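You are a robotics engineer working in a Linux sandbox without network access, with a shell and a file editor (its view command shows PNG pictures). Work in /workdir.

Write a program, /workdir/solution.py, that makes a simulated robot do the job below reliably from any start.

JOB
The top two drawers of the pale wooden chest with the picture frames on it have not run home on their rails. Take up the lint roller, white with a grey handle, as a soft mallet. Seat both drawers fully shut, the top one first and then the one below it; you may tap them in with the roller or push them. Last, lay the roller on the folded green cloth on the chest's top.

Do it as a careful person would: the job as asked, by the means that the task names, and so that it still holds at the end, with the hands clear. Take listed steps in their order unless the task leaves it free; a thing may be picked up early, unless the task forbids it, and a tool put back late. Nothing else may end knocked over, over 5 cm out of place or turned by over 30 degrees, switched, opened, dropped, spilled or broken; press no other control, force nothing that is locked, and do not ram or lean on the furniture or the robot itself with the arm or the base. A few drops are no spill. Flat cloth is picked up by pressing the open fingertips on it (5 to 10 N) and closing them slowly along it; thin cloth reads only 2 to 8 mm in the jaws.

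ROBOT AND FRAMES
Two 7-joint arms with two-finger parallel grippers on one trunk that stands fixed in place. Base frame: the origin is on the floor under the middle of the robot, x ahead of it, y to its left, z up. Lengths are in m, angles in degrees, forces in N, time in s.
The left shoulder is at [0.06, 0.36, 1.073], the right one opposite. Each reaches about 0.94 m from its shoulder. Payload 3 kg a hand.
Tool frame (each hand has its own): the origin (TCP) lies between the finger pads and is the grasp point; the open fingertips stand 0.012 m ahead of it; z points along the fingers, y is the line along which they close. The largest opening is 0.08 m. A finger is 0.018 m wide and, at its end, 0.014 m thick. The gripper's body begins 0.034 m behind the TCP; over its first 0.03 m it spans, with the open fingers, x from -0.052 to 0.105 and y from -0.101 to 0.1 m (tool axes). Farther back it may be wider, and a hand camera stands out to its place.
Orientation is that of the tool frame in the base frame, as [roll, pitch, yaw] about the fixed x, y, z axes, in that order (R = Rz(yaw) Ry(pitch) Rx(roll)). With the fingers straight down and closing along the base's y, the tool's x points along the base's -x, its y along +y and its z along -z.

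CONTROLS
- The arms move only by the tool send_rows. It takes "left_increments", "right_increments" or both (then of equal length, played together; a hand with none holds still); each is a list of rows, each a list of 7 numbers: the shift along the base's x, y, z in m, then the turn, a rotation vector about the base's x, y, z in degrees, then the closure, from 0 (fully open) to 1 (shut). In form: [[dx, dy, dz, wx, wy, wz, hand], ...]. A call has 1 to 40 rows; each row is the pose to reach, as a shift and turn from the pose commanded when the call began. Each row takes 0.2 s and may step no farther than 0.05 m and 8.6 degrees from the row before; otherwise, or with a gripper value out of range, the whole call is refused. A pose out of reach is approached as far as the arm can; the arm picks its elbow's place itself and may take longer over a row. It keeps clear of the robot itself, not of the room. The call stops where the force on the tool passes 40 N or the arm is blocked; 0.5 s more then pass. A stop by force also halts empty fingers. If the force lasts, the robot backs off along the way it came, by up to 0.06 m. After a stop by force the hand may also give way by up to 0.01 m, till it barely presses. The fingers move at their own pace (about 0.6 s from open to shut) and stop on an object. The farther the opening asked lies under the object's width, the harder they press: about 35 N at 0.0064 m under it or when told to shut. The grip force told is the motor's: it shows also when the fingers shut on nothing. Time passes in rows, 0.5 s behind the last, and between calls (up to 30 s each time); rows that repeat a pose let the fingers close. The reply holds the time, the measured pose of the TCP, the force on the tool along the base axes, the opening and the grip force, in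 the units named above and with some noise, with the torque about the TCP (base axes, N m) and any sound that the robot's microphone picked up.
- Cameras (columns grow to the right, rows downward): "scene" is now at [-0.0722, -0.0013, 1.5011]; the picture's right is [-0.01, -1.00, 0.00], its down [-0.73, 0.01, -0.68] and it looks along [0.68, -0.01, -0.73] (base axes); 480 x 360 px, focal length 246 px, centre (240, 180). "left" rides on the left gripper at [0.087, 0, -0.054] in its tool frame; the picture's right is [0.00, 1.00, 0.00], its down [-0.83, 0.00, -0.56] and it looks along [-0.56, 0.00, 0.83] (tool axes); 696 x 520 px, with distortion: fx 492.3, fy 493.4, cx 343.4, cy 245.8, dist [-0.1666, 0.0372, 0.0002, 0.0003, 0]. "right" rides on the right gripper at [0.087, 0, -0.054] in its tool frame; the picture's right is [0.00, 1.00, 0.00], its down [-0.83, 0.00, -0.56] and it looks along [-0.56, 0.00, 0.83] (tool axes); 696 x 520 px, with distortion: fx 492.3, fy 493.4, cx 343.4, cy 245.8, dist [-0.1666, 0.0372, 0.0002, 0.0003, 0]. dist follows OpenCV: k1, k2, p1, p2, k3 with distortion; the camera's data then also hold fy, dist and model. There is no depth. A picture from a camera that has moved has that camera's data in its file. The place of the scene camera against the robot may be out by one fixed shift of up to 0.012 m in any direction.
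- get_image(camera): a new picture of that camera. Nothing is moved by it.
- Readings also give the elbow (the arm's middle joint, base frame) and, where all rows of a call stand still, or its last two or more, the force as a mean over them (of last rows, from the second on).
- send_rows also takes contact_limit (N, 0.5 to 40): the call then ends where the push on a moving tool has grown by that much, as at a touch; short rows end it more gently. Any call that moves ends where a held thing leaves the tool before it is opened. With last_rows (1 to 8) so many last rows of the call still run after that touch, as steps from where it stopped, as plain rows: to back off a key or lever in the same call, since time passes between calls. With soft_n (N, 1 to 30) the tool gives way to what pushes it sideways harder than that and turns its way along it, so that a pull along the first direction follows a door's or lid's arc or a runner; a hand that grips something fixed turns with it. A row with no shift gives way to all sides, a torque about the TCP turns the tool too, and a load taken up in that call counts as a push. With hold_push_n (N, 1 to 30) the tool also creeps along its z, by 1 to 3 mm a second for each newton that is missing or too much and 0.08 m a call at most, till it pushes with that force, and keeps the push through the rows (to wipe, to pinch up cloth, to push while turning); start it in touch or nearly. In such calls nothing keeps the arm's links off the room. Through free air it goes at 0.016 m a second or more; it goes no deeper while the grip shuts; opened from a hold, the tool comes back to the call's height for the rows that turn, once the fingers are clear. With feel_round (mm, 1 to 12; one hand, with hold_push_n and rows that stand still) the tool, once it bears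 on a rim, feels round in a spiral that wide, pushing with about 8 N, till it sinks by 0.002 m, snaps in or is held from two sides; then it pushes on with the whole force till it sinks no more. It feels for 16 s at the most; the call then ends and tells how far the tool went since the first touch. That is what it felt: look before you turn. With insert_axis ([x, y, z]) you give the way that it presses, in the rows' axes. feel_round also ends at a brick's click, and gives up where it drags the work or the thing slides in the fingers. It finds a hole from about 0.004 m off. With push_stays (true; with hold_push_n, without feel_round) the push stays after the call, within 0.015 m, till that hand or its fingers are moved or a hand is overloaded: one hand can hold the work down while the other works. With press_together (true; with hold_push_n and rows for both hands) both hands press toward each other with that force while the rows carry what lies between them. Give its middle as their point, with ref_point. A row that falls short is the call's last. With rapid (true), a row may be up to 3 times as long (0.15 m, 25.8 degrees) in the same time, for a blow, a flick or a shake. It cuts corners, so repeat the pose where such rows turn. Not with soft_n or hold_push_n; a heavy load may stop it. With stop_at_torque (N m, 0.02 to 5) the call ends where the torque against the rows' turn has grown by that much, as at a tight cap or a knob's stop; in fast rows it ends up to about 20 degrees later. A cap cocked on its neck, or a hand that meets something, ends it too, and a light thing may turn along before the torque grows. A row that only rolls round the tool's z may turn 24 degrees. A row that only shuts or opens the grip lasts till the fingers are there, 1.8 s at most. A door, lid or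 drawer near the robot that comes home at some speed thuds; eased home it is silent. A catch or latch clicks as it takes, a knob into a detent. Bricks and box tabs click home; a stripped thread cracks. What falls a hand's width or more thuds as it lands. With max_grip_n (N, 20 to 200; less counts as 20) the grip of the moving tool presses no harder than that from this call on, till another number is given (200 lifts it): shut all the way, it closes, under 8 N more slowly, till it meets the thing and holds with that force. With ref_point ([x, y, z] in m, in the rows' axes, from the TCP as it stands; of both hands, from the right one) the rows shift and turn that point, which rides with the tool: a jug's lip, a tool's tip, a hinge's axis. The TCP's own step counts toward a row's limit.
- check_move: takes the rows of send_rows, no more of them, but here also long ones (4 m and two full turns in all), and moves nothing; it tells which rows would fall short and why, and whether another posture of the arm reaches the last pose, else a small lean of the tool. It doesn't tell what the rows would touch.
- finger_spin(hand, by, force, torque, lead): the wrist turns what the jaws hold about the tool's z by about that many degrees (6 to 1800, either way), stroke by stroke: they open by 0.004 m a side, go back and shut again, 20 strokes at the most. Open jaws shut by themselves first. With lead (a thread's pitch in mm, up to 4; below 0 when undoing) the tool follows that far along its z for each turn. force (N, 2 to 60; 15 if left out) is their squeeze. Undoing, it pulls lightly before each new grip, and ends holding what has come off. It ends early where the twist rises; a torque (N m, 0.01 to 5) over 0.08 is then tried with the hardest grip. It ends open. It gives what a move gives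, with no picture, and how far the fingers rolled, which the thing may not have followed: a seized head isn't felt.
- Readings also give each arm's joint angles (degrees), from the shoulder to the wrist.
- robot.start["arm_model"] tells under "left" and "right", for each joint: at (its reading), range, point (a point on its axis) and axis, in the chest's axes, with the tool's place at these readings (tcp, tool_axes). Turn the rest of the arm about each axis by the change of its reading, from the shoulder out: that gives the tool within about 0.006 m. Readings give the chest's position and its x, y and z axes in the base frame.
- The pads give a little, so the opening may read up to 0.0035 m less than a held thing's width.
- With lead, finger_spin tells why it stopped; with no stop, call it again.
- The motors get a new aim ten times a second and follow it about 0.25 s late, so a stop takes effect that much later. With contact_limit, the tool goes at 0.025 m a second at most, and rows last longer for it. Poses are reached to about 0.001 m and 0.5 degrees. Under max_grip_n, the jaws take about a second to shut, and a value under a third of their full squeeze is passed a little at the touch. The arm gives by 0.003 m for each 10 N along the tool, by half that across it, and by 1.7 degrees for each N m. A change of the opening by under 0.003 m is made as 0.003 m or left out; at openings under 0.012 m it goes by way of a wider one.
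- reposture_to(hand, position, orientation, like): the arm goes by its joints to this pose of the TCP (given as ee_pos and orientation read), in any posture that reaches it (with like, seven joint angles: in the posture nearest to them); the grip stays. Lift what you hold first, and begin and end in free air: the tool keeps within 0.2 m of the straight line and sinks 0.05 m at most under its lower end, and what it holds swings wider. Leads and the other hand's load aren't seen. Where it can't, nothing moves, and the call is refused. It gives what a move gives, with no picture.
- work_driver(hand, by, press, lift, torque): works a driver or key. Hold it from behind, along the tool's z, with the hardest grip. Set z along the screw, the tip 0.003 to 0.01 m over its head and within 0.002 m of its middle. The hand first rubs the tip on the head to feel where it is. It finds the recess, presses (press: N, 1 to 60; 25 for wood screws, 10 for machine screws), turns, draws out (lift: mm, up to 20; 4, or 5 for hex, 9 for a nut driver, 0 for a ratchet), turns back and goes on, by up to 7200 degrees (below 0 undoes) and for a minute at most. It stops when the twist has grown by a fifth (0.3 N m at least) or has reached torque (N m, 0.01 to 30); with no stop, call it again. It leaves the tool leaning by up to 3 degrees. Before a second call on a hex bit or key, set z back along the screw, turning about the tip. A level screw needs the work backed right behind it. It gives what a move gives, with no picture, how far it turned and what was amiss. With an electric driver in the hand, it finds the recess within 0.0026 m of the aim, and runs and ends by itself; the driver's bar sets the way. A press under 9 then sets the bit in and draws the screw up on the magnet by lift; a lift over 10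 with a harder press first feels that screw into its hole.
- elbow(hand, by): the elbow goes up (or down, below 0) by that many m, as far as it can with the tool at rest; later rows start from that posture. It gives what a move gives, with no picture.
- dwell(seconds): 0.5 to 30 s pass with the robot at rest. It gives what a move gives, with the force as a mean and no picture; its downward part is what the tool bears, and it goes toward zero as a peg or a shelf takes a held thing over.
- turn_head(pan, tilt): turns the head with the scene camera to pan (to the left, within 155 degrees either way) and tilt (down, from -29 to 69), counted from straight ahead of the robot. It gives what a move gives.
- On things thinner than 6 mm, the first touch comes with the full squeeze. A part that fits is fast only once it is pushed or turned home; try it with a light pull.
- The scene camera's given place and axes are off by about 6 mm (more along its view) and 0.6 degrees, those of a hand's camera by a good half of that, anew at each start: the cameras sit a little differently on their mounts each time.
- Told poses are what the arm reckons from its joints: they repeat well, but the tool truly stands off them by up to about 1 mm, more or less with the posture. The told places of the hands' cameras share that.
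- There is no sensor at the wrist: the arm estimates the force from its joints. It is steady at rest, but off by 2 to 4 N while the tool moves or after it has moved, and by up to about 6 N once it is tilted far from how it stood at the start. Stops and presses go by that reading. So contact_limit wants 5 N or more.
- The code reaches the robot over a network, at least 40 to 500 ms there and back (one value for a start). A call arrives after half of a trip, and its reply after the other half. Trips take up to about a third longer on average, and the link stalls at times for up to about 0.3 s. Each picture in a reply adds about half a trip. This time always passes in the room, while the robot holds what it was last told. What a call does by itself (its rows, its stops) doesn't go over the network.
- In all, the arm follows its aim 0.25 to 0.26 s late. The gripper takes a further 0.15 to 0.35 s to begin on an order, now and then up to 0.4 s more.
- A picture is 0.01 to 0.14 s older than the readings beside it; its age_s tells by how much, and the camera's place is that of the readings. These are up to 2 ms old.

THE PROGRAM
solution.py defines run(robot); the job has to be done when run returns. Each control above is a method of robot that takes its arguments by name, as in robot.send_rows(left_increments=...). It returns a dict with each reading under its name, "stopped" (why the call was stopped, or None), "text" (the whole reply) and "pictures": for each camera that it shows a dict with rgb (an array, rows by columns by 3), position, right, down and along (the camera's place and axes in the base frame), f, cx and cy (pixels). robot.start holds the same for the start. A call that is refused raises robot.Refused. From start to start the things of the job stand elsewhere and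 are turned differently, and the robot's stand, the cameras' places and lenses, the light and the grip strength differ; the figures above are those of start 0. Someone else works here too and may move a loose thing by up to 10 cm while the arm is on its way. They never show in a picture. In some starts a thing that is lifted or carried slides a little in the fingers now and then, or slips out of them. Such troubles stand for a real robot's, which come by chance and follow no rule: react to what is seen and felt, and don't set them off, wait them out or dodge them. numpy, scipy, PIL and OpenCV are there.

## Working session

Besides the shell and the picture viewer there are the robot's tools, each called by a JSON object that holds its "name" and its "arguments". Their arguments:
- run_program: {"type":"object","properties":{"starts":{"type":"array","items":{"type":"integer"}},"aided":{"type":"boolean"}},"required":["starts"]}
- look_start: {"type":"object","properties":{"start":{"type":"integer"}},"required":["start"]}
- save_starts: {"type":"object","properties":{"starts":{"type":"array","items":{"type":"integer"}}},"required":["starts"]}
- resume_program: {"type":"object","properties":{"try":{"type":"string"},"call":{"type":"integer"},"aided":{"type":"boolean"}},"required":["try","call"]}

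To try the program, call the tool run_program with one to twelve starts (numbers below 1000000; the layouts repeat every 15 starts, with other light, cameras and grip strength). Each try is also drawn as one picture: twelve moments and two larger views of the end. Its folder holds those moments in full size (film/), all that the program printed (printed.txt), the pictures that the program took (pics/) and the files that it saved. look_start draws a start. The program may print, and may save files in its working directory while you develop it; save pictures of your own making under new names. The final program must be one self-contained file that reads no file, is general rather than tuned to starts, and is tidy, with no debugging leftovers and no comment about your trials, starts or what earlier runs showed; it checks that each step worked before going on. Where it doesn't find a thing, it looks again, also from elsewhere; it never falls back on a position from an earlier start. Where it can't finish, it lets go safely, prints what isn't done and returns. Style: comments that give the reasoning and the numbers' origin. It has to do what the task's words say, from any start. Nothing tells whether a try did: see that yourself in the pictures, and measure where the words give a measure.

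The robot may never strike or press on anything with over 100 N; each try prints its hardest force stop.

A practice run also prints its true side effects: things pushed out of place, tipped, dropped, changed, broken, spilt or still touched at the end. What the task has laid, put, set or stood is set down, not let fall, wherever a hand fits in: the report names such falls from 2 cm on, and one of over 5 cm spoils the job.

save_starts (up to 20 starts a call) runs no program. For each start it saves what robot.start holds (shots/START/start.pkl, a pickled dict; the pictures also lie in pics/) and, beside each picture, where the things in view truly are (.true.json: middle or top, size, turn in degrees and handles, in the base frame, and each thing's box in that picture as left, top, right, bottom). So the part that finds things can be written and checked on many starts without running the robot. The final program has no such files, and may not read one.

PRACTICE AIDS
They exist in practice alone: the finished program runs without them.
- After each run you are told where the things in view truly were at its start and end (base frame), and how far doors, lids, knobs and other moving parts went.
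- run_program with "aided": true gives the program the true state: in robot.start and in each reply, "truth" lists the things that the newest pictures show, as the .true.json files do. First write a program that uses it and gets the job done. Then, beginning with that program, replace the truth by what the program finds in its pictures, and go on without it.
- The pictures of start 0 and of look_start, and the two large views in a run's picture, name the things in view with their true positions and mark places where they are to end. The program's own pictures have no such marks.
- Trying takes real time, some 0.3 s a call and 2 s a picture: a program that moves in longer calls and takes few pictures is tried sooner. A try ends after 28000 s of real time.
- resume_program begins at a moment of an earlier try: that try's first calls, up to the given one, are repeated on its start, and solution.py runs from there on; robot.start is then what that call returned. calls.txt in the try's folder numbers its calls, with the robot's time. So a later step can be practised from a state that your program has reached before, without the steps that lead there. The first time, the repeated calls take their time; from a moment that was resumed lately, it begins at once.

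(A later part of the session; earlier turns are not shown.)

```bash
cd /workdir && cat build.sh && wc -l src/*.py && cat src/force.py && python3 tmp/summ.py 027 | head -150
```

```text
#!/bin/sh
cd /workdir
if [ "$1" = dev ]; then cat src/p0.py src/p1.py src/p2.py src/dev.py > solution.py; else cat src/p0.py src/p1.py src/p2.py > solution.py; fi
python3 -c "import solution" && wc -l solution.py; rm -rf __pycache__
    45 src/dev.py
    15 src/force.py
   121 src/p0.py
    91 src/p0_old.py
   362 src/p1.py
   186 src/p1_old.py
   619 src/p2.py
   429 src/p2_v1.py
   522 src/p2_v2.py
   156 src/proto2.py
  2546 total

# ---- development: the first two grasps are by the head, in a random one of the possible holds
import random
_plan = Job.plan_grasp
def _forced(self, roller):
    self.n_forced = getattr(self, 'n_forced', 0) + 1
    if self.n_forced > 2: return _plan(self, roller)
    o = [(Hold(l, x, f), r) for l, x, f, r in product((0, 10, -10), (0.059, 0.0885), (0, 180), (0, -8, 8, -16, 16))]
    random.Random(int(roller.p[0] * 1e7)).shuffle(o)
    for h, r in o:
        w = self.way_down(h.on(roller, r))
        if self.crowding(HAND, w) < 2 and self.arm.reaches(w):
            _log('   plan_grasp ->', _fmt([h, r])); return h, r
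    return _plan(self, roller)
Job.plan_grasp = _forced
330 rot1 q101 r0.75 G(-10,h,0,-16) r0.86 r0.81 S12--18 r0.78 G(-10,h,0,-8) r0.83 r0.74 S12--16 r0.78 G(0,w,0,0) r0.67 r0.47 w256 D1/0.48 w256 P30s18/23 w261 D1/0.48 t0 w260 P30s17/23 w263 D3/0.48 s1 S6s-0 r0.75 t0 s1
332 rot1 q55 r0.77 G(-10,h,180,0) r0.69 r0.55 S12--16 r0.82 G(0,e,180,-16) r0.76 r0.60 S12--18 r0.81 G(0,h,180,0) r0.05 !the_roller_is_not_where_it_w r0.69 G(0,h,180,0) r0.68 r0.60 S12--17 r0.62 G(0,h,180,0) r0.66 r0.55 S12--18 r0.63 G(0,h,180,0) r0.67 r0.55 S12--16 r0.62 G(0,h,180,0) r0.67 r0.55 S12--16 r0.63 G(0,h,180,0) r0.67 r0.55 S12s+17 !stopped_in_row_6_(right_hand r0.63 G(0,h,180,0) r0.67 r0.55 S12--15 r0.63 G(0,h,180,0) r0.66 r0.56 S12s-16 r0.62 G(0,h,180,0) r0.66 r0.55 S12s-15 r0.62 G(0,h,180,0) r0.66 r0.55 S12--18 r0.63 G(0,h,180,0) r0.67 r0.51 S12--17 r0.63 G(0,h,180,0) r0.67 r0.51 S12s-16 r0.62 G(0,h,180,0) r0.67 r0.55 S12--18
334 rot1 q105 r0.74 G(-10,h,0,8) r0.80 r0.71 S12--17 r0.73 G(10,h,180,8) r0.73 r0.50 S12--16 r0.73 G(0,w,0,0) r0.80 r0.67 w266 D5/0.47 w268 P30s22/23 w272 D7/0.47 t0 w274 P30s21/23 w277 D8/0.47 s0 S6s-2 r0.69 t-1 s0
336 rot1 q98 r0.77 G(10,e,180,0) r0.69 r0.61 S12--17 r0.75 G(10,h,0,0) r0.70 r0.54 S12--16 r0.75 G(0,w,0,0) r0.73 r0.36 w287 D6/0.25 w289 P30s25/23 w303 D7/0.27 t0 w303 P30s23/23 w306 D6/0.27 s-1 S6s-0 r0.69 t0 s-1
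337 rot1 q1 r0.70 G(0,e,180,-16) r0.77 r0.65 S12--19 !the_right_hand_fell_short_of !the_right_hand_fell_short_of !the_right_hand_fell_short_of !the_right_hand_fell_short_of !the_right_hand_fell_short_of !the_right_hand_fell_short_of !the_right_hand_fell_short_of !the_right_hand_fell_short_of !the_right_hand_fell_short_of !the_right_hand_fell_short_of !the_right_hand_fell_short_of !the_right_hand_fell_short_of !the_right_hand_fell_short_of !the_right_hand_fell_short_of
343 rot1 q116 r0.74 G(10,e,0,8) r0.73 r0.38 S12s-16 r0.79 G(-10,e,0,8) r0.67 r0.53 S12--18 r0.79 G(0,w,0,0) r0.68 r0.34 w268 D-2/0.42 t4 w269 P30-/23 w273 D-1/0.42 w273 P32s24/23 w285 D3/0.43 w300 P34s23/23 w302 D7/0.44 w302 P36s25/23 w326 D10/0.45 S20--5 S6s-23
```

```bash
cd /workdir && cat src/p2.py
```

```text
# --------------------------------------------------------------------------- the arms

FINGERS_DOWN = Rotation.from_euler("y", 180, degrees=True)
CAMERA_AT, CAMERA_TILT = np.array([0.087, 0.0, -0.054]), 34.0   # a hand's camera on its tool
FINGERTIP = 0.012                       # the fingers reach this far past the TCP
OPEN, HALF_OPEN, SHUT = 0.0, 0.35, 1.0  # half open leaves 0.014 m on each side of the waist
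# The hand in its own frame: body, camera stalk, wrist and half open fingers.
HAND = np.vstack([block((-0.03, 0.03), (-0.102, 0.102), (-0.125, -0.034), 0.03),
                  block((-0.052, 0.112), (-0.018, 0.018), (-0.08, -0.045), 0.03),
                  block((-0.045, 0.045), (-0.045, 0.045), (-0.29, -0.125), 0.045),
                  block((-0.009, 0.009), (-0.04, 0.04), (-0.034, FINGERTIP), 0.03)])
FULL_STRETCH = 0.705                    # from the shoulder to the wrist, with the elbow a little bent
WRIST_TURN = 150.0                      # the last joint's range to either side, less 14 to spare


class Setback(Exception):
    """A step has not worked, so the job has to take stock."""


class DeadEnd(Exception):
    """Trying again would not help."""


class Arm:
    def __init__(self, robot, side, state):
        self.robot, self.side, self.state = robot, side, state
        self.closure, self.pressed_to = OPEN, None
        model = robot.start["arm_model"][side]
        self.shoulder = np.array(model["point"][0]) + robot.start["chest position"]
        # The hand's turn, from straight out, in the middle of the last joint's range.
        self.mid_turn = np.mean(model["range"][6]) * (1 if side == "left" else -1)

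    @property
    def pose(self):
        return Pose(np.array(self.state[f"{self.side}_ee_pos"]),
                    Rotation.from_euler("xyz", self.state[f"{self.side}_orientation"], degrees=True))

    @property
    def commanded(self):
        """The pose from which rows count; only a load keeps the hand from it."""
        return self.pressed_to or self.pose

    @property
    def gap(self):
        return self.state[f"{self.side}_finger_gap"]

    def homeward(self, point):
        """The level direction from a point to the shoulder."""
        return unit((self.shoulder - point) * [1.0, 1.0, 0.0])

    def mid_yaw(self, pose):
        return heading(pose.p - self.shoulder) + self.mid_turn

    def yaw_and_lean(self, pose):
        """The hand's turn about the vertical, counted so that it never passes the joint's stop."""
        R = pose.R * FINGERS_DOWN.inv()
        yaw = np.degrees(2 * np.arctan2(*R.as_quat()[2:]))
        middle = self.mid_yaw(pose)
        return np.array([middle + wrap(yaw - middle), *(turn(-yaw) * R).as_rotvec(degrees=True)])

    def path(self, way, step, spin=7.0, start=None):
        """Poses on straight lines through the way's, at most step and spin apart."""
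        poses = []
        for a, b in zip([start or self.commanded, *way], way):
            from_a, to_b = self.yaw_and_lean(a), self.yaw_and_lean(b)
            count = int(max(np.linalg.norm(b.p - a.p) / step, np.linalg.norm(to_b - from_a) / spin)) + 1
            for t in np.arange(1, count + 1) / count:
                yaw, *lean = from_a + t * (to_b - from_a)
                poses.append(Pose(a.p + t * (b.p - a.p),
                                  turn(yaw) * Rotation.from_rotvec(lean, degrees=True) * FINGERS_DOWN))
        return poses

    def rows(self, poses):
        now = self.commanded
        rows = [[*(pose.p - now.p), *(pose.R * now.R.inv()).as_rotvec(degrees=True), self.closure] for pose in poses]
        return {f"{self.side}_increments": np.array(rows).tolist()}

    def stretch(self, pose):
        """The distance from the shoulder to the wrist, 0.207 m behind and 0.088 m beside the TCP."""
        axis = pose.R.apply(UP)
        wrist = pose.p - 0.207 * axis - self.shoulder
        return np.hypot(np.linalg.norm(np.cross(wrist, axis)) - 0.088, wrist @ axis)

    def strain(self, pose):
        """A cost for coming near full stretch."""
        return 20.0 * max(self.stretch(pose) - 0.64, 0.0)

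    def twist(self, pose):
        """How far the last joint is from the middle of its range."""
        return abs(self.yaw_and_lean(pose)[0] - self.mid_yaw(pose))

    def in_range(self, way):
        """A quick test of reach, for sorting out many ways."""
        return all(self.stretch(pose) < FULL_STRETCH and self.twist(pose) < WRIST_TURN for pose in way)

    def reaches(self, way):
        if not self.in_range(way):
            return False
        return "would fall short" not in self.robot.check_move(**self.rows(self.path(way, 0.4, 60.0)))["text"]

    def send(self, poses, **options):
        """Plays up to 40 poses in one call, and tells why that was stopped, if it was."""
        self.state.update(self.robot.send_rows(**self.rows(poses), **options))
        self.pressed_to = None
        return self.state["stopped"]

    def feel(self, poses, limit):
        """A move that ends where the push has grown by the limit. Tells whether it ended so."""
        if self.send(poses, contact_limit=limit):
            return True
        self.pressed_to = poses[-1]
        return False

    def go(self, way, step=0.03):
        """A move through free air, which has to arrive."""
        poses = self.path(way, step)
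        for part in (poses[i:i + 40] for i in range(0, len(poses), 40)):
            stopped = self.send(part)
            if stopped or np.linalg.norm(self.pose.p - part[-1].p) > 0.015:
                raise Setback(stopped or f"the {self.side} hand fell short of its aim")

    def grip(self, closure):
        self.closure = closure
        self.send([self.pose] * 6)      # the fingers need up to 1.2 s, with their delay


def view(eye, target):
    """The hand's pose that puts its camera at the eye and aims it at the target."""
    ray = target - eye
    lean = np.degrees(np.arctan2(np.hypot(*ray[:2]), -ray[2])) - CAMERA_TILT
    R = turn(heading(ray)) * tilt(0.0, lean) * FINGERS_DOWN
    return Pose(eye - R.apply(CAMERA_AT), R)


# Held by its waist, the roller may pivot in the fingers at any time, head down. With the handle
# under the hand's camera, the handle's tip meets that at 23 degrees, which mostly stops it.
MOST_LEAN = 28.0                        # with more, the camera would be lower than the roller
SAG = 30.0                              # the pivoting that every move leaves room for
REACH = HALF_LENGTH - WAIST             # from the waist to the end of the head


class Hold(NamedTuple):
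    """How the hand holds the roller: by its waist for the work, by its head only to shift it."""
    lean: float = 0.0                   # the hand's lean toward the handle's tip
    place: float = WAIST                # where it grips, along the roller
    flip: float = 0.0                   # 0 with the camera on the handle's side, else 180

    @property
    def by_head(self):
        return self.place > 0.0

    @property
    def opening(self):
        return OPEN if self.by_head else HALF_OPEN

    def tool(self, point, yaw, roll=0.0, pitch=0.0):
        """The hand's pose for the gripped point and the roller's turn, with its head raised by pitch."""
        R = turn(yaw) * tilt(roll, pitch) * tilt(0.0, self.lean) * turn(self.flip) * FINGERS_DOWN
        short = 0.005 if self.by_head else 0.0      # keeps the hand's body off the head, even leaning
        return Pose(point - short * R.apply(UP), R)

    def on(self, roller, roll=0.0):
        """The hand's pose on the level roller."""
        return self.tool(roller.at([self.place, 0.0, 0.0]), roller.yaw, roll)

    def body(self):
        """Points of the hand and of the roller, both as taken and drooping, in the hand's frame."""
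        roller = block((-HALF_LENGTH, HALF_LENGTH), *[(-HEAD_RADIUS, HEAD_RADIUS)] * 2, 0.052)
        return np.vstack([HAND, *(self._replace(lean=lean).on(Pose(np.zeros(3), turn(0))).inverse().at(roller)
                                  for lean in (self.lean, SAG))])


# --------------------------------------------------------------------------- the job

CARRY = TOP + 0.13                      # here a head that droops by SAG is 0.02 m above the cloth
SKIM = 0.015                            # from this height on, the roller is lowered by feel
HOP = 0.03                              # lifted so, it clears the cloth
CLEAR = TOP + 0.22                      # here the hand's body is higher than the tallest frame
# High on the top drawer, so that a drooping head still misses the one below; and beside the knobs.
PUSH_HEIGHTS, PUSH_ASIDE = {"top": 0.985, "second": 0.845}, 0.12
# The pushes that a drawer may get: each one's force, and how far the drawer may seem to stand out
# after it. A drawer takes up to 25 N, the force reading is good to 4 N, and the robot halts at 40.
# Every further push that is stopped leaves less doubt that the rest is the camera's error.
PUSHES = ((30.0, 0.0035), (32.0, 0.0045), (34.0, 0.0055), (36.0, 0.0065))
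AJAR = 0.008                            # more than any error of the camera
GIVE = 0.0006                           # across the tool the arm yields this far to each newton


class Job:
    def __init__(self, robot):
        self.robot, self.state = robot, dict(robot.start)
        self.arms = [Arm(robot, side, self.state) for side in ("left", "right")]
        self.casts, self.frames = {}, {}
        self.arm, self.watcher = self.arms
        self.chest = self.front = self.cloth = self.hold = self.handle_seen = None
        self.pushes_left = {name: list(PUSHES) for name in DRAWERS}
        self.seated = dict.fromkeys(DRAWERS, False)
        self.laid = False

    def look(self, camera):
        self.state.update(self.robot.get_image(camera=camera))
        return Picture(self.state["pictures"][camera], self.casts.get(camera, 0.0))

    def at(self, aside, out, height):
        """A point of the chest's frame, with x counted toward the working arm."""
        return self.chest.at([aside * np.sign(self.chest.local(self.arm.shoulder)[0]), out, height])

    # ----------------------------------------------------------------------- looking

    def find_chest(self):
        """Finds the chest from afar, takes both hands' cameras to it and fits it from there."""
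        pictures = [Picture(data) for data in self.robot.start["pictures"].values()]
        for pan in (None, 0, 40, -40, 80, -80):
            if pan is not None:
                self.robot.turn_head(pan=pan, tilt=40)
                pictures.append(self.look("scene"))
            cloth = find_cloth(pictures, block((0.1, 1.3), (-1.1, 1.1), 0.0, 0.025))
            if cloth is None:
                continue
            # The chest's lines match with 130 or more at either stage.
            match, self.chest = max(fit_chest(pictures, guess) for guess in chest_guesses(pictures, cloth))
            if match < 100:
                continue
            self.arm, self.watcher = sorted(self.arms, key=lambda arm: np.linalg.norm(arm.shoulder - cloth.pose().p))
            self.post_watcher()
            self.aim_at(self.at(0.17, -0.2, TOP))
            close = [self.look(self.watcher.side), self.look(self.arm.side)]
            match, self.chest = fit_chest(close, self.chest)
            if match > 110:
                self.front = sighted(close[0], self.chest)
                return
            pictures += close
        raise DeadEnd("the chest with the green cloth was not found")

    def post_watcher(self):
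        """Puts the idle hand's camera before and above the fronts, out of the other arm's way."""
        places = product(np.arange(-0.3, 0.61, 0.05), (0.52, 0.58), (1.38, 1.33))
        for place in sorted(places, key=lambda p: abs(p[0] + 0.05) + p[1] - p[2]):
            pose = view(self.at(*place), self.at(-0.05, 0.0, 0.97))
            roomy = np.linalg.norm((pose.p - self.watcher.shoulder)[:2]) > 0.28     # else it folds up
            if roomy and self.watcher.reaches([pose]):
                return self.watcher.go([pose])
        raise Setback("no place was found from which to watch the drawers")

    def aim_at(self, target, swing=0.0):
        """Aims the working hand's camera at a point of the top, from where it sees half of that."""
        self.arm.closure = OPEN
        for back in (0.28, 0.34, 0.22, 0.40, 0.16):
            pose = view(target + back * turn(swing).apply(self.arm.homeward(target)) + 0.39 * UP, target)
            if self.arm.reaches([pose]):
                return self.arm.go([pose])

    def survey(self):
        """Finds the cloth, the frames and the roller, from other places too if need be."""
        self.withdraw()
        views = ((0.17, -0.2, 0), (0.17, -0.1, 35), (0.17, -0.3, -35), (0.0, -0.15, 0), (-0.15, -0.2, 0))
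        for aside, out, swing in views:
            self.aim_at(self.at(aside, out, TOP), swing)
            pictures = {camera: self.look(camera) for camera in (self.arm.side, self.watcher.side, "scene")}
            for camera, picture in pictures.items():
                picture.measure_cast(self.chest)
                self.casts[camera] = picture.cast
            own = pictures[self.arm.side]
            self.cloth = find_cloth([own], on_top(self.chest, 0.02)) or self.cloth
            roller = self.cloth and find_roller(own, self.chest, self.cloth)
            if roller:
                self.frames |= find_frames(pictures.values(), self.chest)
                return roller
        raise DeadEnd("the roller and the cloth were not both found on the chest")

    # ----------------------------------------------------------------------- planning

    def crowding(self, body, way):
        """A cost for passing the frames or the wall nearer than 0.03 m; 6 at a touch."""
        points = np.vstack([pose.at(body) for pose in self.arm.path(way, 0.04, 20.0, start=way[0])])
        gaps = [self.chest.local(points)[:, 1].min() + DEPTH]
        for name, spot in self.frames.items():
            width, height, depth, _ = FRAMES[name]
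            x, y, z = (spot.local(points) - TOP * UP).T
            before = z * np.tan(np.radians(FRAME_LEAN)) - y
            beyond = np.array([np.abs(x) - width / 2, np.maximum(before, y - depth), z - height])
            gaps.append((np.linalg.norm(beyond.clip(min=0.0), axis=0) + beyond.max(axis=0).clip(max=0.0)).min())
        return 200.0 * sum(max(0.03 - gap, 0.0) for gap in gaps)

    def turning_place(self, R, height=CARRY):
        """Over the chest's near front corner, where the roller can be swung round freely."""
        return Pose(self.at(0.23, 0.10, height), R)

    def way_up(self, pose):
        """From among the things on the top to above them, drawing in to stay within reach."""
        rise = np.clip(TOP + 0.11 - pose.p[2], 0.0, 0.06)   # along the fingers, till they are off the roller
        return [pose.moved(-rise * pose.R.apply(UP)),
                pose.moved((CLEAR - pose.p[2]) * UP + 0.1 * self.arm.homeward(pose.p))]
< truncated lines 294-328 >
...1, 0.045) * UP), down]
            away = [down, *self.way_up(down)]
            if hold.lean + pitch <= MOST_LEAN and self.arm.in_range(way + away):
                off_diagonal = abs(wrap(4 * (yaw - self.cloth.yaw - 45.0))) / 360.0
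                effort = (roll / 10) ** 2 + pitch / 7 + out / 0.012 + off_diagonal + self.arm.strain(down)
                ways.append((effort + max(self.crowding(body, way), self.crowding(HAND, away)), way))
        return sorted(ways, key=lambda option: option[0])

    def inset(self, point):
        """How far the point lies inside the top's front and side edges."""
        x, y, _ = self.chest.local(point)
        return min(HALF_WIDTH - abs(x), -y)

    def brink(self, point):
        """A cost for being near these edges, because the roller rolls easily."""
        return 20.0 * max(0.1 - self.inset(point), 0.0)

    def bare_places(self):
        """Where the roller may lie on the wood, clear of the cloth, to be taken by its waist: (cost, pose)."""
        for aside, out, yaw in product(np.arange(0.02, 0.25, 0.04), (-0.05, -0.09, -0.13), range(0, 360, 20)):
            roller = Pose(self.at(aside, out, TOP + HEAD_RADIUS), turn(yaw))
            axis = roller.at(block((-HALF_LENGTH, HALF_LENGTH), 0.0, 0.0, 0.03))
            bare = self.inset(axis[-1]) > 0.045 and not any(over_cloth(self.cloth, point, -0.04) for point in axis)
            way = self.way_down(Hold().on(roller))
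            if bare and self.arm.in_range(way):
                effort = self.arm.strain(way[1]) + self.arm.twist(way[1]) / 90
                yield effort + self.brink(roller.p) + self.crowding(HAND, way), roller

    def parkings(self, droop):
        """Ways to set a drooping roller down on the bare top, as (cost, poses), best first.

        The hand's lean makes up for a part of the droop. For the rest it comes down on an arc about
        the head's lower rim, so that the roller pivots back without sliding.
        """
        ways = []
        for (cost, roller), hold in product(self.bare_places(), (Hold(0), Hold(10), Hold(20))):
            rim = roller.at([HALF_LENGTH, 0.0, -HEAD_RADIUS])
            arc = [hold.tool(rim + (roller.R * tilt(0.0, -angle)).apply([-REACH, 0.0, HEAD_RADIUS]), roller.yaw)
                   for angle in np.linspace(max(droop, SAG) - hold.lean, 0.0, 4)]
            way = [self.turning_place(arc[0].R, max(CARRY, arc[0].p[2] + 0.04)), arc[0].moved(0.04 * UP), *arc]
            if self.arm.in_range(way):
                effort = self.arm.strain(way[1]) - hold.lean / 20
                ways.append((cost + effort + self.crowding(hold.body(), way), way))
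        return sorted(ways, key=lambda option: option[0])

    def shifts(self, roller, roll):
        """Ways to carry the roller by its head to a better place, as (cost, poses), best first.

        It is drawn along itself till the handle has room to swing, then turned, then carried on.
        """
        ways, body = [], self.hold.body()
        first = self.hold.on(roller, roll).moved(HOP * UP)
        for (cost, place), draw in product(self.bare_places(), (0.0, 0.05, 0.1, 0.15)):
            drawn = first.moved(roller.R.apply([draw, 0.0, 0.0]))
            last = self.hold.on(place, roll).moved(HOP * UP)
            way = [first, drawn, Pose(drawn.p, last.R), last]
            if self.arm.in_range(way):
                effort = (draw + np.linalg.norm(last.p - drawn.p)) / 0.2 + abs(wrap(place.yaw - roller.yaw)) / 120
                ways.append((cost + effort + self.brink(drawn.p) + self.crowding(body, way), way))
        return sorted(ways, key=lambda option: option[0])

    def first_in_reach(self, ways):
        return next((way for _, way in ways if self.arm.reaches(way)), None)

    def plan_grasp(self, roller):
        """The hold and roll that keep best clear of the frames and suit what comes after.

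        Where the waist is out of reach or hemmed in, that is a hold by the head, to shift the roller.
        """
        laying = {lean: min((cost for cost, _ in self.layings(Hold(lean))), default=20.0) for lean in (0, 10, -10)}
        grips = [(WAIST, 0), *product((HEAD[0], HALF_LENGTH - 0.02), (0, 180))]
        rolls = (0, -8, 8, -16, 16)     # any more, and a fingertip would meet the top
        options = []
        for lean, grip, roll in product(laying, grips, rolls):
            hold = Hold(lean, *grip)
            way = self.way_down(hold.on(roller, roll))
            if hold.by_head:            # the detour costs as much as passing a frame at 0.01 m
                after = 3.0 + hold.place / HEAD[0] + self.arm.twist(way[2]) / WRIST_TURN
            else:
                after = (laying[lean] - min(laying.values())) / 2
                way += [way[1], self.turning_place(way[1].R)]
            if self.arm.in_range(way):
                options.append((after + abs(lean) / 7 + abs(roll) / 12 + self.crowding(HAND, way), hold, roll, way))
        for _, hold, roll, way in sorted(options, key=lambda option: option[0]):
            if self.arm.reaches(way):
                return hold, roll
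        raise Setback("the roller is out of reach")

    # ----------------------------------------------------------------------- handling

    @property
    def holding(self):
        return self.arm.closure == SHUT and self.arm.gap > 0.012    # half of the waist's width

    def carry(self, way, step=0.03):
        self.arm.go(way, step)
        if not self.holding:
            raise Setback("the roller has slipped out of the fingers")

    def withdraw(self):
        """Takes the hand, unturned, away from the drawers or up from the top."""
        if self.arm.closure == SHUT and not self.holding:
            self.arm.grip(HALF_OPEN)
        pose = self.arm.pose
        if pose.p[2] < TOP:
            self.arm.go([self.showing_place(pose.p[2], pose.R), self.showing_place(CARRY, pose.R)])
        elif self.holding:
            self.carry([pose.moved(max(CARRY - 0.02 - pose.p[2], 0.0) * UP), self.turning_place(pose.R)])
        elif pose.p[2] < CLEAR:
            self.arm.go(self.way_up(pose), 0.02)

    def check_roller(self, roller, least_share):
        """The roller's pose as the hand sees it now; someone may have moved it meanwhile."""
        seen, share = fit_roller(self.look(self.arm.side), roller)
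        grip = [self.hold.place, 0.0, 0.0]
        along, aside, _ = np.abs(roller.inverse().at(seen.at(grip)) - grip)
        if share < least_share or along > 0.03 or aside > 0.012 or abs(wrap(seen.yaw - roller.yaw)) > 10.0:
            raise Setback("the roller is not where it was seen")
        return seen

    def take(self, roller):
        self.hold, roll = self.plan_grasp(roller)
        self.arm.closure = self.hold.opening
        self.arm.go(self.way_down(self.hold.on(roller, roll))[:2])
        roller = self.check_roller(roller, 0.25)
        grasp = self.hold.on(roller, roll)
        self.arm.feel(self.arm.path([grasp.moved(0.05 * UP), grasp], 0.004), 8.0)
        if np.linalg.norm(self.arm.pose.p - grasp.p) > FINGERTIP - 0.004:
            raise Setback("the hand met something on its way down to the roller")
        self.check_roller(roller, 0.12)     # this close, only a piece of the outline shows
        self.arm.grip(SHUT)
        # The head reads 0.051, the oval waist 0.018 to 0.025, the rest of the handle up to 0.029.
        least, most = (0.045, 0.056) if self.hold.by_head else (0.015, 0.0275)
        if not least < self.arm.gap < most:
            self.arm.grip(self.hold.opening)
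            raise Setback("the fingers did not close on the roller where they should")
        self.laid = False
        if self.hold.by_head:
            self.shift(roller, roll)
        else:
            self.carry([grasp.moved(0.09 * UP)], 0.01)

    def shift(self, roller, roll):
        """Carries the roller by its head to a better place. It is set down wherever that ends."""
        try:
            self.carry(self.first_in_reach(self.shifts(roller, roll)) or [], 0.015)
        finally:
            if self.holding:
                down = self.arm.pose.moved((TOP + HEAD_RADIUS - self.arm.pose.p[2]) * UP)
                self.arm.feel(self.arm.path([down], 0.002), 12.0)
            self.arm.grip(OPEN)

    def inspect(self):
        """Shows the roller to the watching camera and notes how it sits. Gives the picture."""
        if self.arm.pose.p[2] > TOP:
            self.carry([self.turning_place(self.arm.pose.R), self.showing_place(CARRY)])
        self.carry([self.showing_place(PUSH_HEIGHTS["top"])])
        self.handle_seen = handle_width(self.look(self.arm.side))
        picture = self.look(self.watcher.side)
        droop, share = fit_droop(picture, self.arm.pose.p, self.arm.pose.yaw + 180.0)
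        if share > 0.25:                # the hand hides the handle, so about 0.45 shows
            if droop > MOST_LEAN:
                self.park(droop)
                raise Setback("the roller had pivoted too far in the fingers")
            self.hold = Hold(droop)
        return picture

    def line_up(self, name, out):
        """Takes the roller before a drawer that stands this far out, and sees that it is still level."""
        self.carry([self.pushing(name, out + 0.03)])
        for _ in range(2):
            # The handle looms 2.4% wider for each degree that the head sinks; 5 degrees do no harm.
            if abs(handle_width(self.look(self.arm.side)) - self.handle_seen) < 0.12 * self.handle_seen:
                return
            self.inspect()
            self.carry([self.pushing(name, out + 0.03)])

    def push(self, name, home, limit):
        """Pushes the drawer home, and tells whether the force stopped the hand."""
        # One call from free air, so that the limit counts from no force. The stop comes 0.25 s
        # late, so the end goes at 7 mm a second. It aims past home by what the arm gives, and by
        # 0.015 m for the roller's sliding back and the error in the chest's place.
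        quick = self.arm.path([self.pushing(name, home + 0.01)], 0.025)
        slow = self.arm.path([self.pushing(name, home - GIVE * limit - 0.015)], 0.0014, start=quick[-1])
        return self.arm.feel(quick + slow, limit)

    def shut_drawers(self):
        """A drawer counts as seated once the force has stopped the hand and it is seen to be home."""
        picture, home = self.inspect(), 0.0
        for name in DRAWERS:
            while not self.seated[name]:
                if not self.pushes_left[name]:
                    raise DeadEnd(f"the {name} drawer does not go home")
                self.line_up(name, home + drawer_out(picture, self.front, name))
                limit, allowed = self.pushes_left[name].pop(0)
                stopped = self.push(name, home, limit)
                end = self.chest.local(self.arm.pose.p)[1] - FACE - REACH
                self.carry([self.pushing(name, 0.06)])
                picture = self.inspect()
                out = drawer_out(picture, self.front, name)
                self.seated[name] = stopped and out < allowed
                # A push that fell short tells where the hand will be once the drawer is home.
                home = 0.0 if self.seated[name] else np.clip(end - out, -0.025, 0.01)

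    def set_down(self, pose):
        """Lowers the roller till it lies level at this pose of the hand, and lets go."""
        quick = self.arm.path([pose.moved(SKIM * UP)], 0.01)
        slow = self.arm.path([pose.moved(-0.025 * UP)], 0.002, start=quick[-1])     # even if the cloth is gone
        self.arm.feel(quick + slow, 6.0)
        if self.holding and self.arm.pose.p[2] > pose.p[2] + 0.005:
            # A drooping head touches early, and about 8 N pivots it back.
            self.arm.feel(self.arm.path([pose], 0.0025), 20.0)
        # The roller may have slid down till the fingertips only just pinch its handle.
        if self.holding and self.arm.pose.p[2] > pose.p[2] + FINGERTIP + HANDLE_HEIGHT / 2:
            raise Setback("something is in the way of setting the roller down")
        self.arm.grip(HALF_OPEN)

    def park(self, droop):
        """Sets the roller down on the bare top, from where it can be taken anew."""
        self.withdraw()
        way = self.first_in_reach(self.parkings(droop))
        if way is None:
            raise DeadEnd("there is no room to set the roller down")
        self.carry(way[:2])
        self.arm.feel(self.arm.path([*way[2:-1], way[-1].moved(SKIM * UP)], 0.01), 20.0)
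        self.set_down(way[-1])

    def lay(self):
        self.withdraw()
        self.carry([self.turning_place(self.arm.pose.R)])
        way = self.first_in_reach(self.layings(self.hold))
        if way is None:
            raise DeadEnd("the cloth is out of reach")
        self.carry(way[:2])
        self.set_down(way[2])

    # ----------------------------------------------------------------------- the whole

    def undone(self):
        return ([f"shutting the {name} drawer" for name in DRAWERS if not self.seated[name]]
                + ([] if self.laid else ["laying the roller on the cloth"]))

    def take_stock(self):
        """With the hand empty and clear, sees what is done. Gives the roller's pose."""
        roller = self.survey()
        picture = self.look(self.watcher.side)
        for name in DRAWERS:
            self.seated[name] = self.seated[name] and drawer_out(picture, self.front, name) < AJAR
        self.laid = all(over_cloth(self.cloth, point, 0.012) for point in (roller.p, roller.at(HEAD)))
        return roller

    def work(self):
        """Goes on from whatever state the things are found in, till it sees the job done."""
        for _ in range(15):
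            try:
                if self.front is None:
                    self.find_chest()
                if self.holding:
                    self.withdraw()
                else:
                    roller = self.take_stock()
                    if not self.undone():
                        return
                    self.take(roller)
                if self.holding:
                    if not all(self.seated.values()):
                        self.shut_drawers()
                    self.lay()
            except (Setback, self.robot.Refused) as why:
                print(f"Setback: {why}.")
        raise DeadEnd("there were too many setbacks")

    def let_go(self):
        """Parks a roller that is still held, and clears the hand away."""
        if self.hold is None:
            return
        try:
            if self.holding:
                self.park(self.hold.lean)
            self.withdraw()
        except (Setback, DeadEnd, self.robot.Refused) as why:
            print(f"The hand could not be cleared away: {why}.")


def run(robot):
    job = Job(robot)
    try:
        job.work()
        print("Both drawers are shut and the roller lies on the cloth.")
    except DeadEnd as why:
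        job.let_go()
        print(f"Stopped, because {why}. Not done: {', '.join(job.undone())}.")
```

```bash
cd /workdir && sed -n 288,332p src/p2.py; cat src/dev.py
```

```text
    def way_up(self, pose):
        """From among the things on the top to above them, drawing in to stay within reach."""
        rise = np.clip(TOP + 0.11 - pose.p[2], 0.0, 0.06)   # along the fingers, till they are off the roller
        return [pose.moved(-rise * pose.R.apply(UP)),
                pose.moved((CLEAR - pose.p[2]) * UP + 0.1 * self.arm.homeward(pose.p))]

    def way_down(self, grasp):
        """From above the things on the top to a grasp; the last 0.09 m go straight down."""
        return [self.way_up(grasp)[1], grasp.moved(0.09 * UP), grasp]

    def showing_place(self, height, R=None):
        """Before the fronts, clear of open drawers; by default upright, with the roller side-on."""
        along = heading(self.at(-1.0, 0.0, 0.0) - self.at(0.0, 0.0, 0.0))
        return Pose(self.at(0.2, 0.24, height), turn(along) * FINGERS_DOWN if R is None else R)

    def pushing(self, name, out):
        """The hand's pose with the roller level and its end this far before a shut drawer's face.

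        Only a push along the roller cannot buckle it in the fingers. The end is wide enough to
        bear a slant of 11 degrees. Some of that is used to ease the wrist, and a little to raise
        the head, which can only sink.
        """
        waist = self.at(PUSH_ASIDE, FACE + REACH + out, PUSH_HEIGHTS[name])
        poses = [self.hold.tool(waist, self.chest.yaw - 90.0 + slant, pitch=2.0) for slant in (-6, 6)]
        return min(poses, key=self.arm.twist)

    def layings(self, hold):
        """Ways to lay the roller on the cloth, as (cost, poses), best first.

        The cloth may be at the end of the arm's reach, where leaning the hand brings the wrist
        nearer; or by the wall, where the roller goes a little out from the cloth's middle.
        """
        ways, body = [], hold.body()
        for yaw, roll, pitch, out in product(range(0, 360, 15), (0, -10, 10, -20, 20), (0, 7, 14), (0.0, 0.018)):
            middle = Spot(self.cloth.x, self.cloth.y, self.chest.yaw).shifted(0.0, out, yaw - self.chest.yaw)
            # The head bears the weight, so the roller lies 0.015 m toward its handle.
            waist = middle.at([WAIST - 0.015, 0.0, CLOTH_TOP + HEAD_RADIUS])
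            down = hold.tool(waist, yaw, roll, pitch)
            sag = REACH * np.sin(np.radians(SAG - hold.lean - pitch))
            way = [self.turning_place(down.R), down.moved(max(sag + 0.01, 0.045) * UP), down]
            away = [down, *self.way_up(down)]
            if hold.lean + pitch <= MOST_LEAN and self.arm.in_range(way + away):
                off_diagonal = abs(wrap(4 * (yaw - self.cloth.yaw - 45.0))) / 360.0
                effort = (roll / 10) ** 2 + pitch / 7 + out / 0.012 + off_diagonal + self.arm.strain(down)


# ---- development logging (not part of the final program)
import pickle, builtins, time, traceback
def _log(*a): builtins.print(*a, file=open('log.txt', 'a'))
_pics = []
def _fmt(v):
    if isinstance(v, Pose): return f'P({np.round(v.p,3).tolist()},{v.yaw:.0f})'
    if isinstance(v, Spot): return f'S({v.x:.3f},{v.y:.3f},{v.yaw:.1f})'
    if isinstance(v, Hold): return str(tuple(v))
    if isinstance(v, (float, np.floating)): return f'{v:.4f}'
    if isinstance(v, dict): return '{' + ', '.join(f'{k}:{_fmt(x)}' for k, x in v.items()) + '}'
    if isinstance(v, (list, tuple)): return '[' + ', '.join(map(_fmt, v[:4])) + ']'
    return str(v)[:100]
def _trace(owner, name, show=True):
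    f = owner[name] if isinstance(owner, dict) else getattr(owner, name)
    def g(*a, **k):
        if not show: _log('>', name, *[x for x in a if isinstance(x, str)])
        t = time.process_time(); r = f(*a, **k)
        if show: _log('  ', name, *[x for x in a if isinstance(x, str)], '->', _fmt(r), f'{time.process_time()-t:.1f}s')
        return r
    if isinstance(owner, dict): owner[name] = g
    else: setattr(owner, name, g)
for _n in ('find_cloth', 'fit_chest', 'find_frames', 'fit_roller', 'fit_droop', 'handle_width', 'drawer_out'): _trace(globals(), _n)
for _n in ('survey', 'take', 'inspect', 'push', 'park', 'line_up', 'lay', 'set_down', 'withdraw', 'shift'): _trace(Job, _n, False)
for _n in ('plan_grasp', 'first_in_reach'): _trace(Job, _n)
_send, _look, _run, _layings = Arm.send, Job.look, run, Job.layings
def _s(self, poses, **o):
    r = _send(self, poses, **o); st = self.state; s = self.side
    _log(f"     {s[0]} t{st['time']} n{len(poses)} {o.get('contact_limit','')} p {st[s+'_ee_pos']} e {np.round((self.pose.p-poses[-1].p)*1000).astype(int).tolist()} F {st[s+'_force']} gap {self.gap} q7 {st[s+'_joint angles'][6]} rot {(self.pose.R*poses[-1].R.inv()).magnitude()*57.3:.0f} elb {np.round(st[s+'_elbow'],2).tolist()}", (r or '')[:60])
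    return r
def _l(self, cam):
    p = _look(self, cam); _pics.append((cam, p.data, {k: v for k, v in self.state.items() if k not in ('pictures', 'arm_model')})); _log('     pic', len(_pics) - 1, cam)
    for t in self.state.get('truth', []):
        if t['name'] == 'lint roller':
            h = self.arm.pose.inverse().at(np.array(t['centre'])); g = np.array(t['handles'][0]) - t['centre']
            _log('       TRUE roller', t['centre'], t['yaw'], 'pitch', round(np.degrees(np.arctan2(g[2], np.hypot(*g[:2]))), 1), 'in hand', np.round(h * 1000))
    return p
def _ly(self, hold):
    r = _layings(self, hold); _log('   layings', _fmt(list(hold)), len(r), r and f'{r[0][0]:.2f}'); return r
Arm.send, Job.look, Job.layings = _s, _l, _ly
def print(*a): builtins.print(*a); _log('!!', *a)
def run(robot):
    try: _run(robot)
    finally: pickle.dump(_pics, open('pics.pkl', 'wb'))
```

```bash
cd /workdir && cat src/p0.py
```

```text
"""Shut the chest's top two drawers with the lint roller, then lay it on the green cloth.

The arm nearer to the cloth takes the roller by the waist of its handle and pushes each
drawer home with the end of the roller's head. The other arm only holds its camera where
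it sees the drawer fronts. Everything is found anew in the pictures by fitting models of
the things; only their sizes and colours are known beforehand.

Units are m, degrees and N. The chest's frame has its origin on the floor under the middle
of the top's front edge, x along that edge, y out of the front and z up. The roller's frame
has its origin in the roller's middle and x toward its head.
"""
from functools import cache, cached_property
from itertools import product
from typing import NamedTuple

import cv2
import numpy as np
from scipy.ndimage import gaussian_filter, map_coordinates
from scipy.optimize import minimize
from scipy.spatial.transform import Rotation
from scipy.special import softmax

UP = np.array([0.0, 0.0, 1.0])

# Sizes of the things, measured in hand camera pictures projected onto their faces.
TOP, BOARD = 1.02, 0.0165               # height of the chest's top, thickness of its boards
HALF_WIDTH, DEPTH = 0.30, 0.49          # of the top; the wall stands right behind it
FACE = 0.017                            # a shut drawer's face stands this far before the top
DRAWERS = {"top": (0.900, 1.012), "second": (0.707, 0.893)}   # a front's lower and upper edge
LOWER_GAPS = (0.506, 0.307)             # heights of the gaps between the other drawers
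CLOTH_SIDE, CLOTH_TOP = 0.155, TOP + 0.021
FRAME_LEAN = 15.0                       # the picture frames lean back by this much
# Each frame's width, height along its front, depth with its prop, and width of its border.
FRAMES = {"blue": (0.135, 0.178, 0.089, 0.019), "pink": (0.135, 0.178, 0.089, 0.019),
          "beige": (0.19, 0.243, 0.098, 0.028)}
HALF_LENGTH, HEAD_RADIUS = 0.1085, 0.0255   # the roller
HEAD = np.array([0.059, 0.0, 0.0])      # the middle of its head
WAIST = -0.023                          # the handle's thinnest place: a grip there stays put
HANDLE_HEIGHT = 0.022                   # the handle is oval, and wider than high
# The roller's half width along its x: the handle from its tip on, then the head.
PROFILE = [(-HALF_LENGTH, 0.002), (-0.105, 0.008), (-0.1, 0.0115), (-0.09, 0.014),
           (-0.075, 0.015), (-0.06, 0.0147), (-0.04, 0.012), (WAIST, 0.0112), (-0.01, 0.0125),
           (0.0, 0.0143), (0.009, 0.015),
           *((x, HEAD_RADIUS) for x in np.linspace(0.009, HALF_LENGTH, 8))]


# --------------------------------------------------------------------------- geometry

def turn(yaw):
    return Rotation.from_euler("z", yaw, degrees=True)


def tilt(roll, pitch):
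    """A roll about x, then x raised by pitch."""
    return Rotation.from_euler("xy", [roll, -pitch], degrees=True)


def heading(v):
    return np.degrees(np.arctan2(v[1], v[0]))


def wrap(angle):
    return (angle + 180.0) % 360.0 - 180.0


def unit(v):
    return v / np.linalg.norm(v)


def block(x, y, z, step):
    """Points that fill a box, at most step apart; each axis is a range or a single value."""
    axes = [np.linspace(np.min(a), np.max(a), int(np.ceil(np.ptp(a) / step)) + 1) for a in (x, y, z)]
    return np.stack(np.meshgrid(*axes), axis=-1).reshape(-1, 3)


class Pose(NamedTuple):
    p: np.ndarray
    R: Rotation

    @property
    def yaw(self):
        return heading(self.R.apply([1.0, 0.0, 0.0]))

    def at(self, points):
        return self.R.apply(points) + self.p

    def moved(self, shift):
        return Pose(self.p + shift, self.R)

    def inverse(self):
        return Pose(-self.R.inv().apply(self.p), self.R.inv())


class Spot(NamedTuple):
    """Where a level thing stands: its frame's origin on the floor and its turn."""
    x: float
    y: float
    yaw: float

    def pose(self, height=0.0):
        return Pose(np.array([self.x, self.y, height]), turn(self.yaw))

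    def at(self, points):
        return self.pose().at(points)

    def local(self, points):
        return self.pose().inverse().at(points)

    def shifted(self, x, y, yaw):
        return Spot(*self.at([x, y, 0.0])[:2], self.yaw + yaw)


def climb(score, start, steps):
    """The local best of score near start, and its value; steps are the first strides."""
    start, steps = np.array(start, float), np.array(steps, float)
    simplex = np.vstack([np.zeros(len(start)), np.eye(len(start))])
    best = minimize(lambda k: -score(start + k * steps), simplex[0], method="Nelder-Mead",
                    options={"initial_simplex": simplex, "xatol": 0.03, "fatol": np.inf})
    return start + best.x * steps, -best.fun
```

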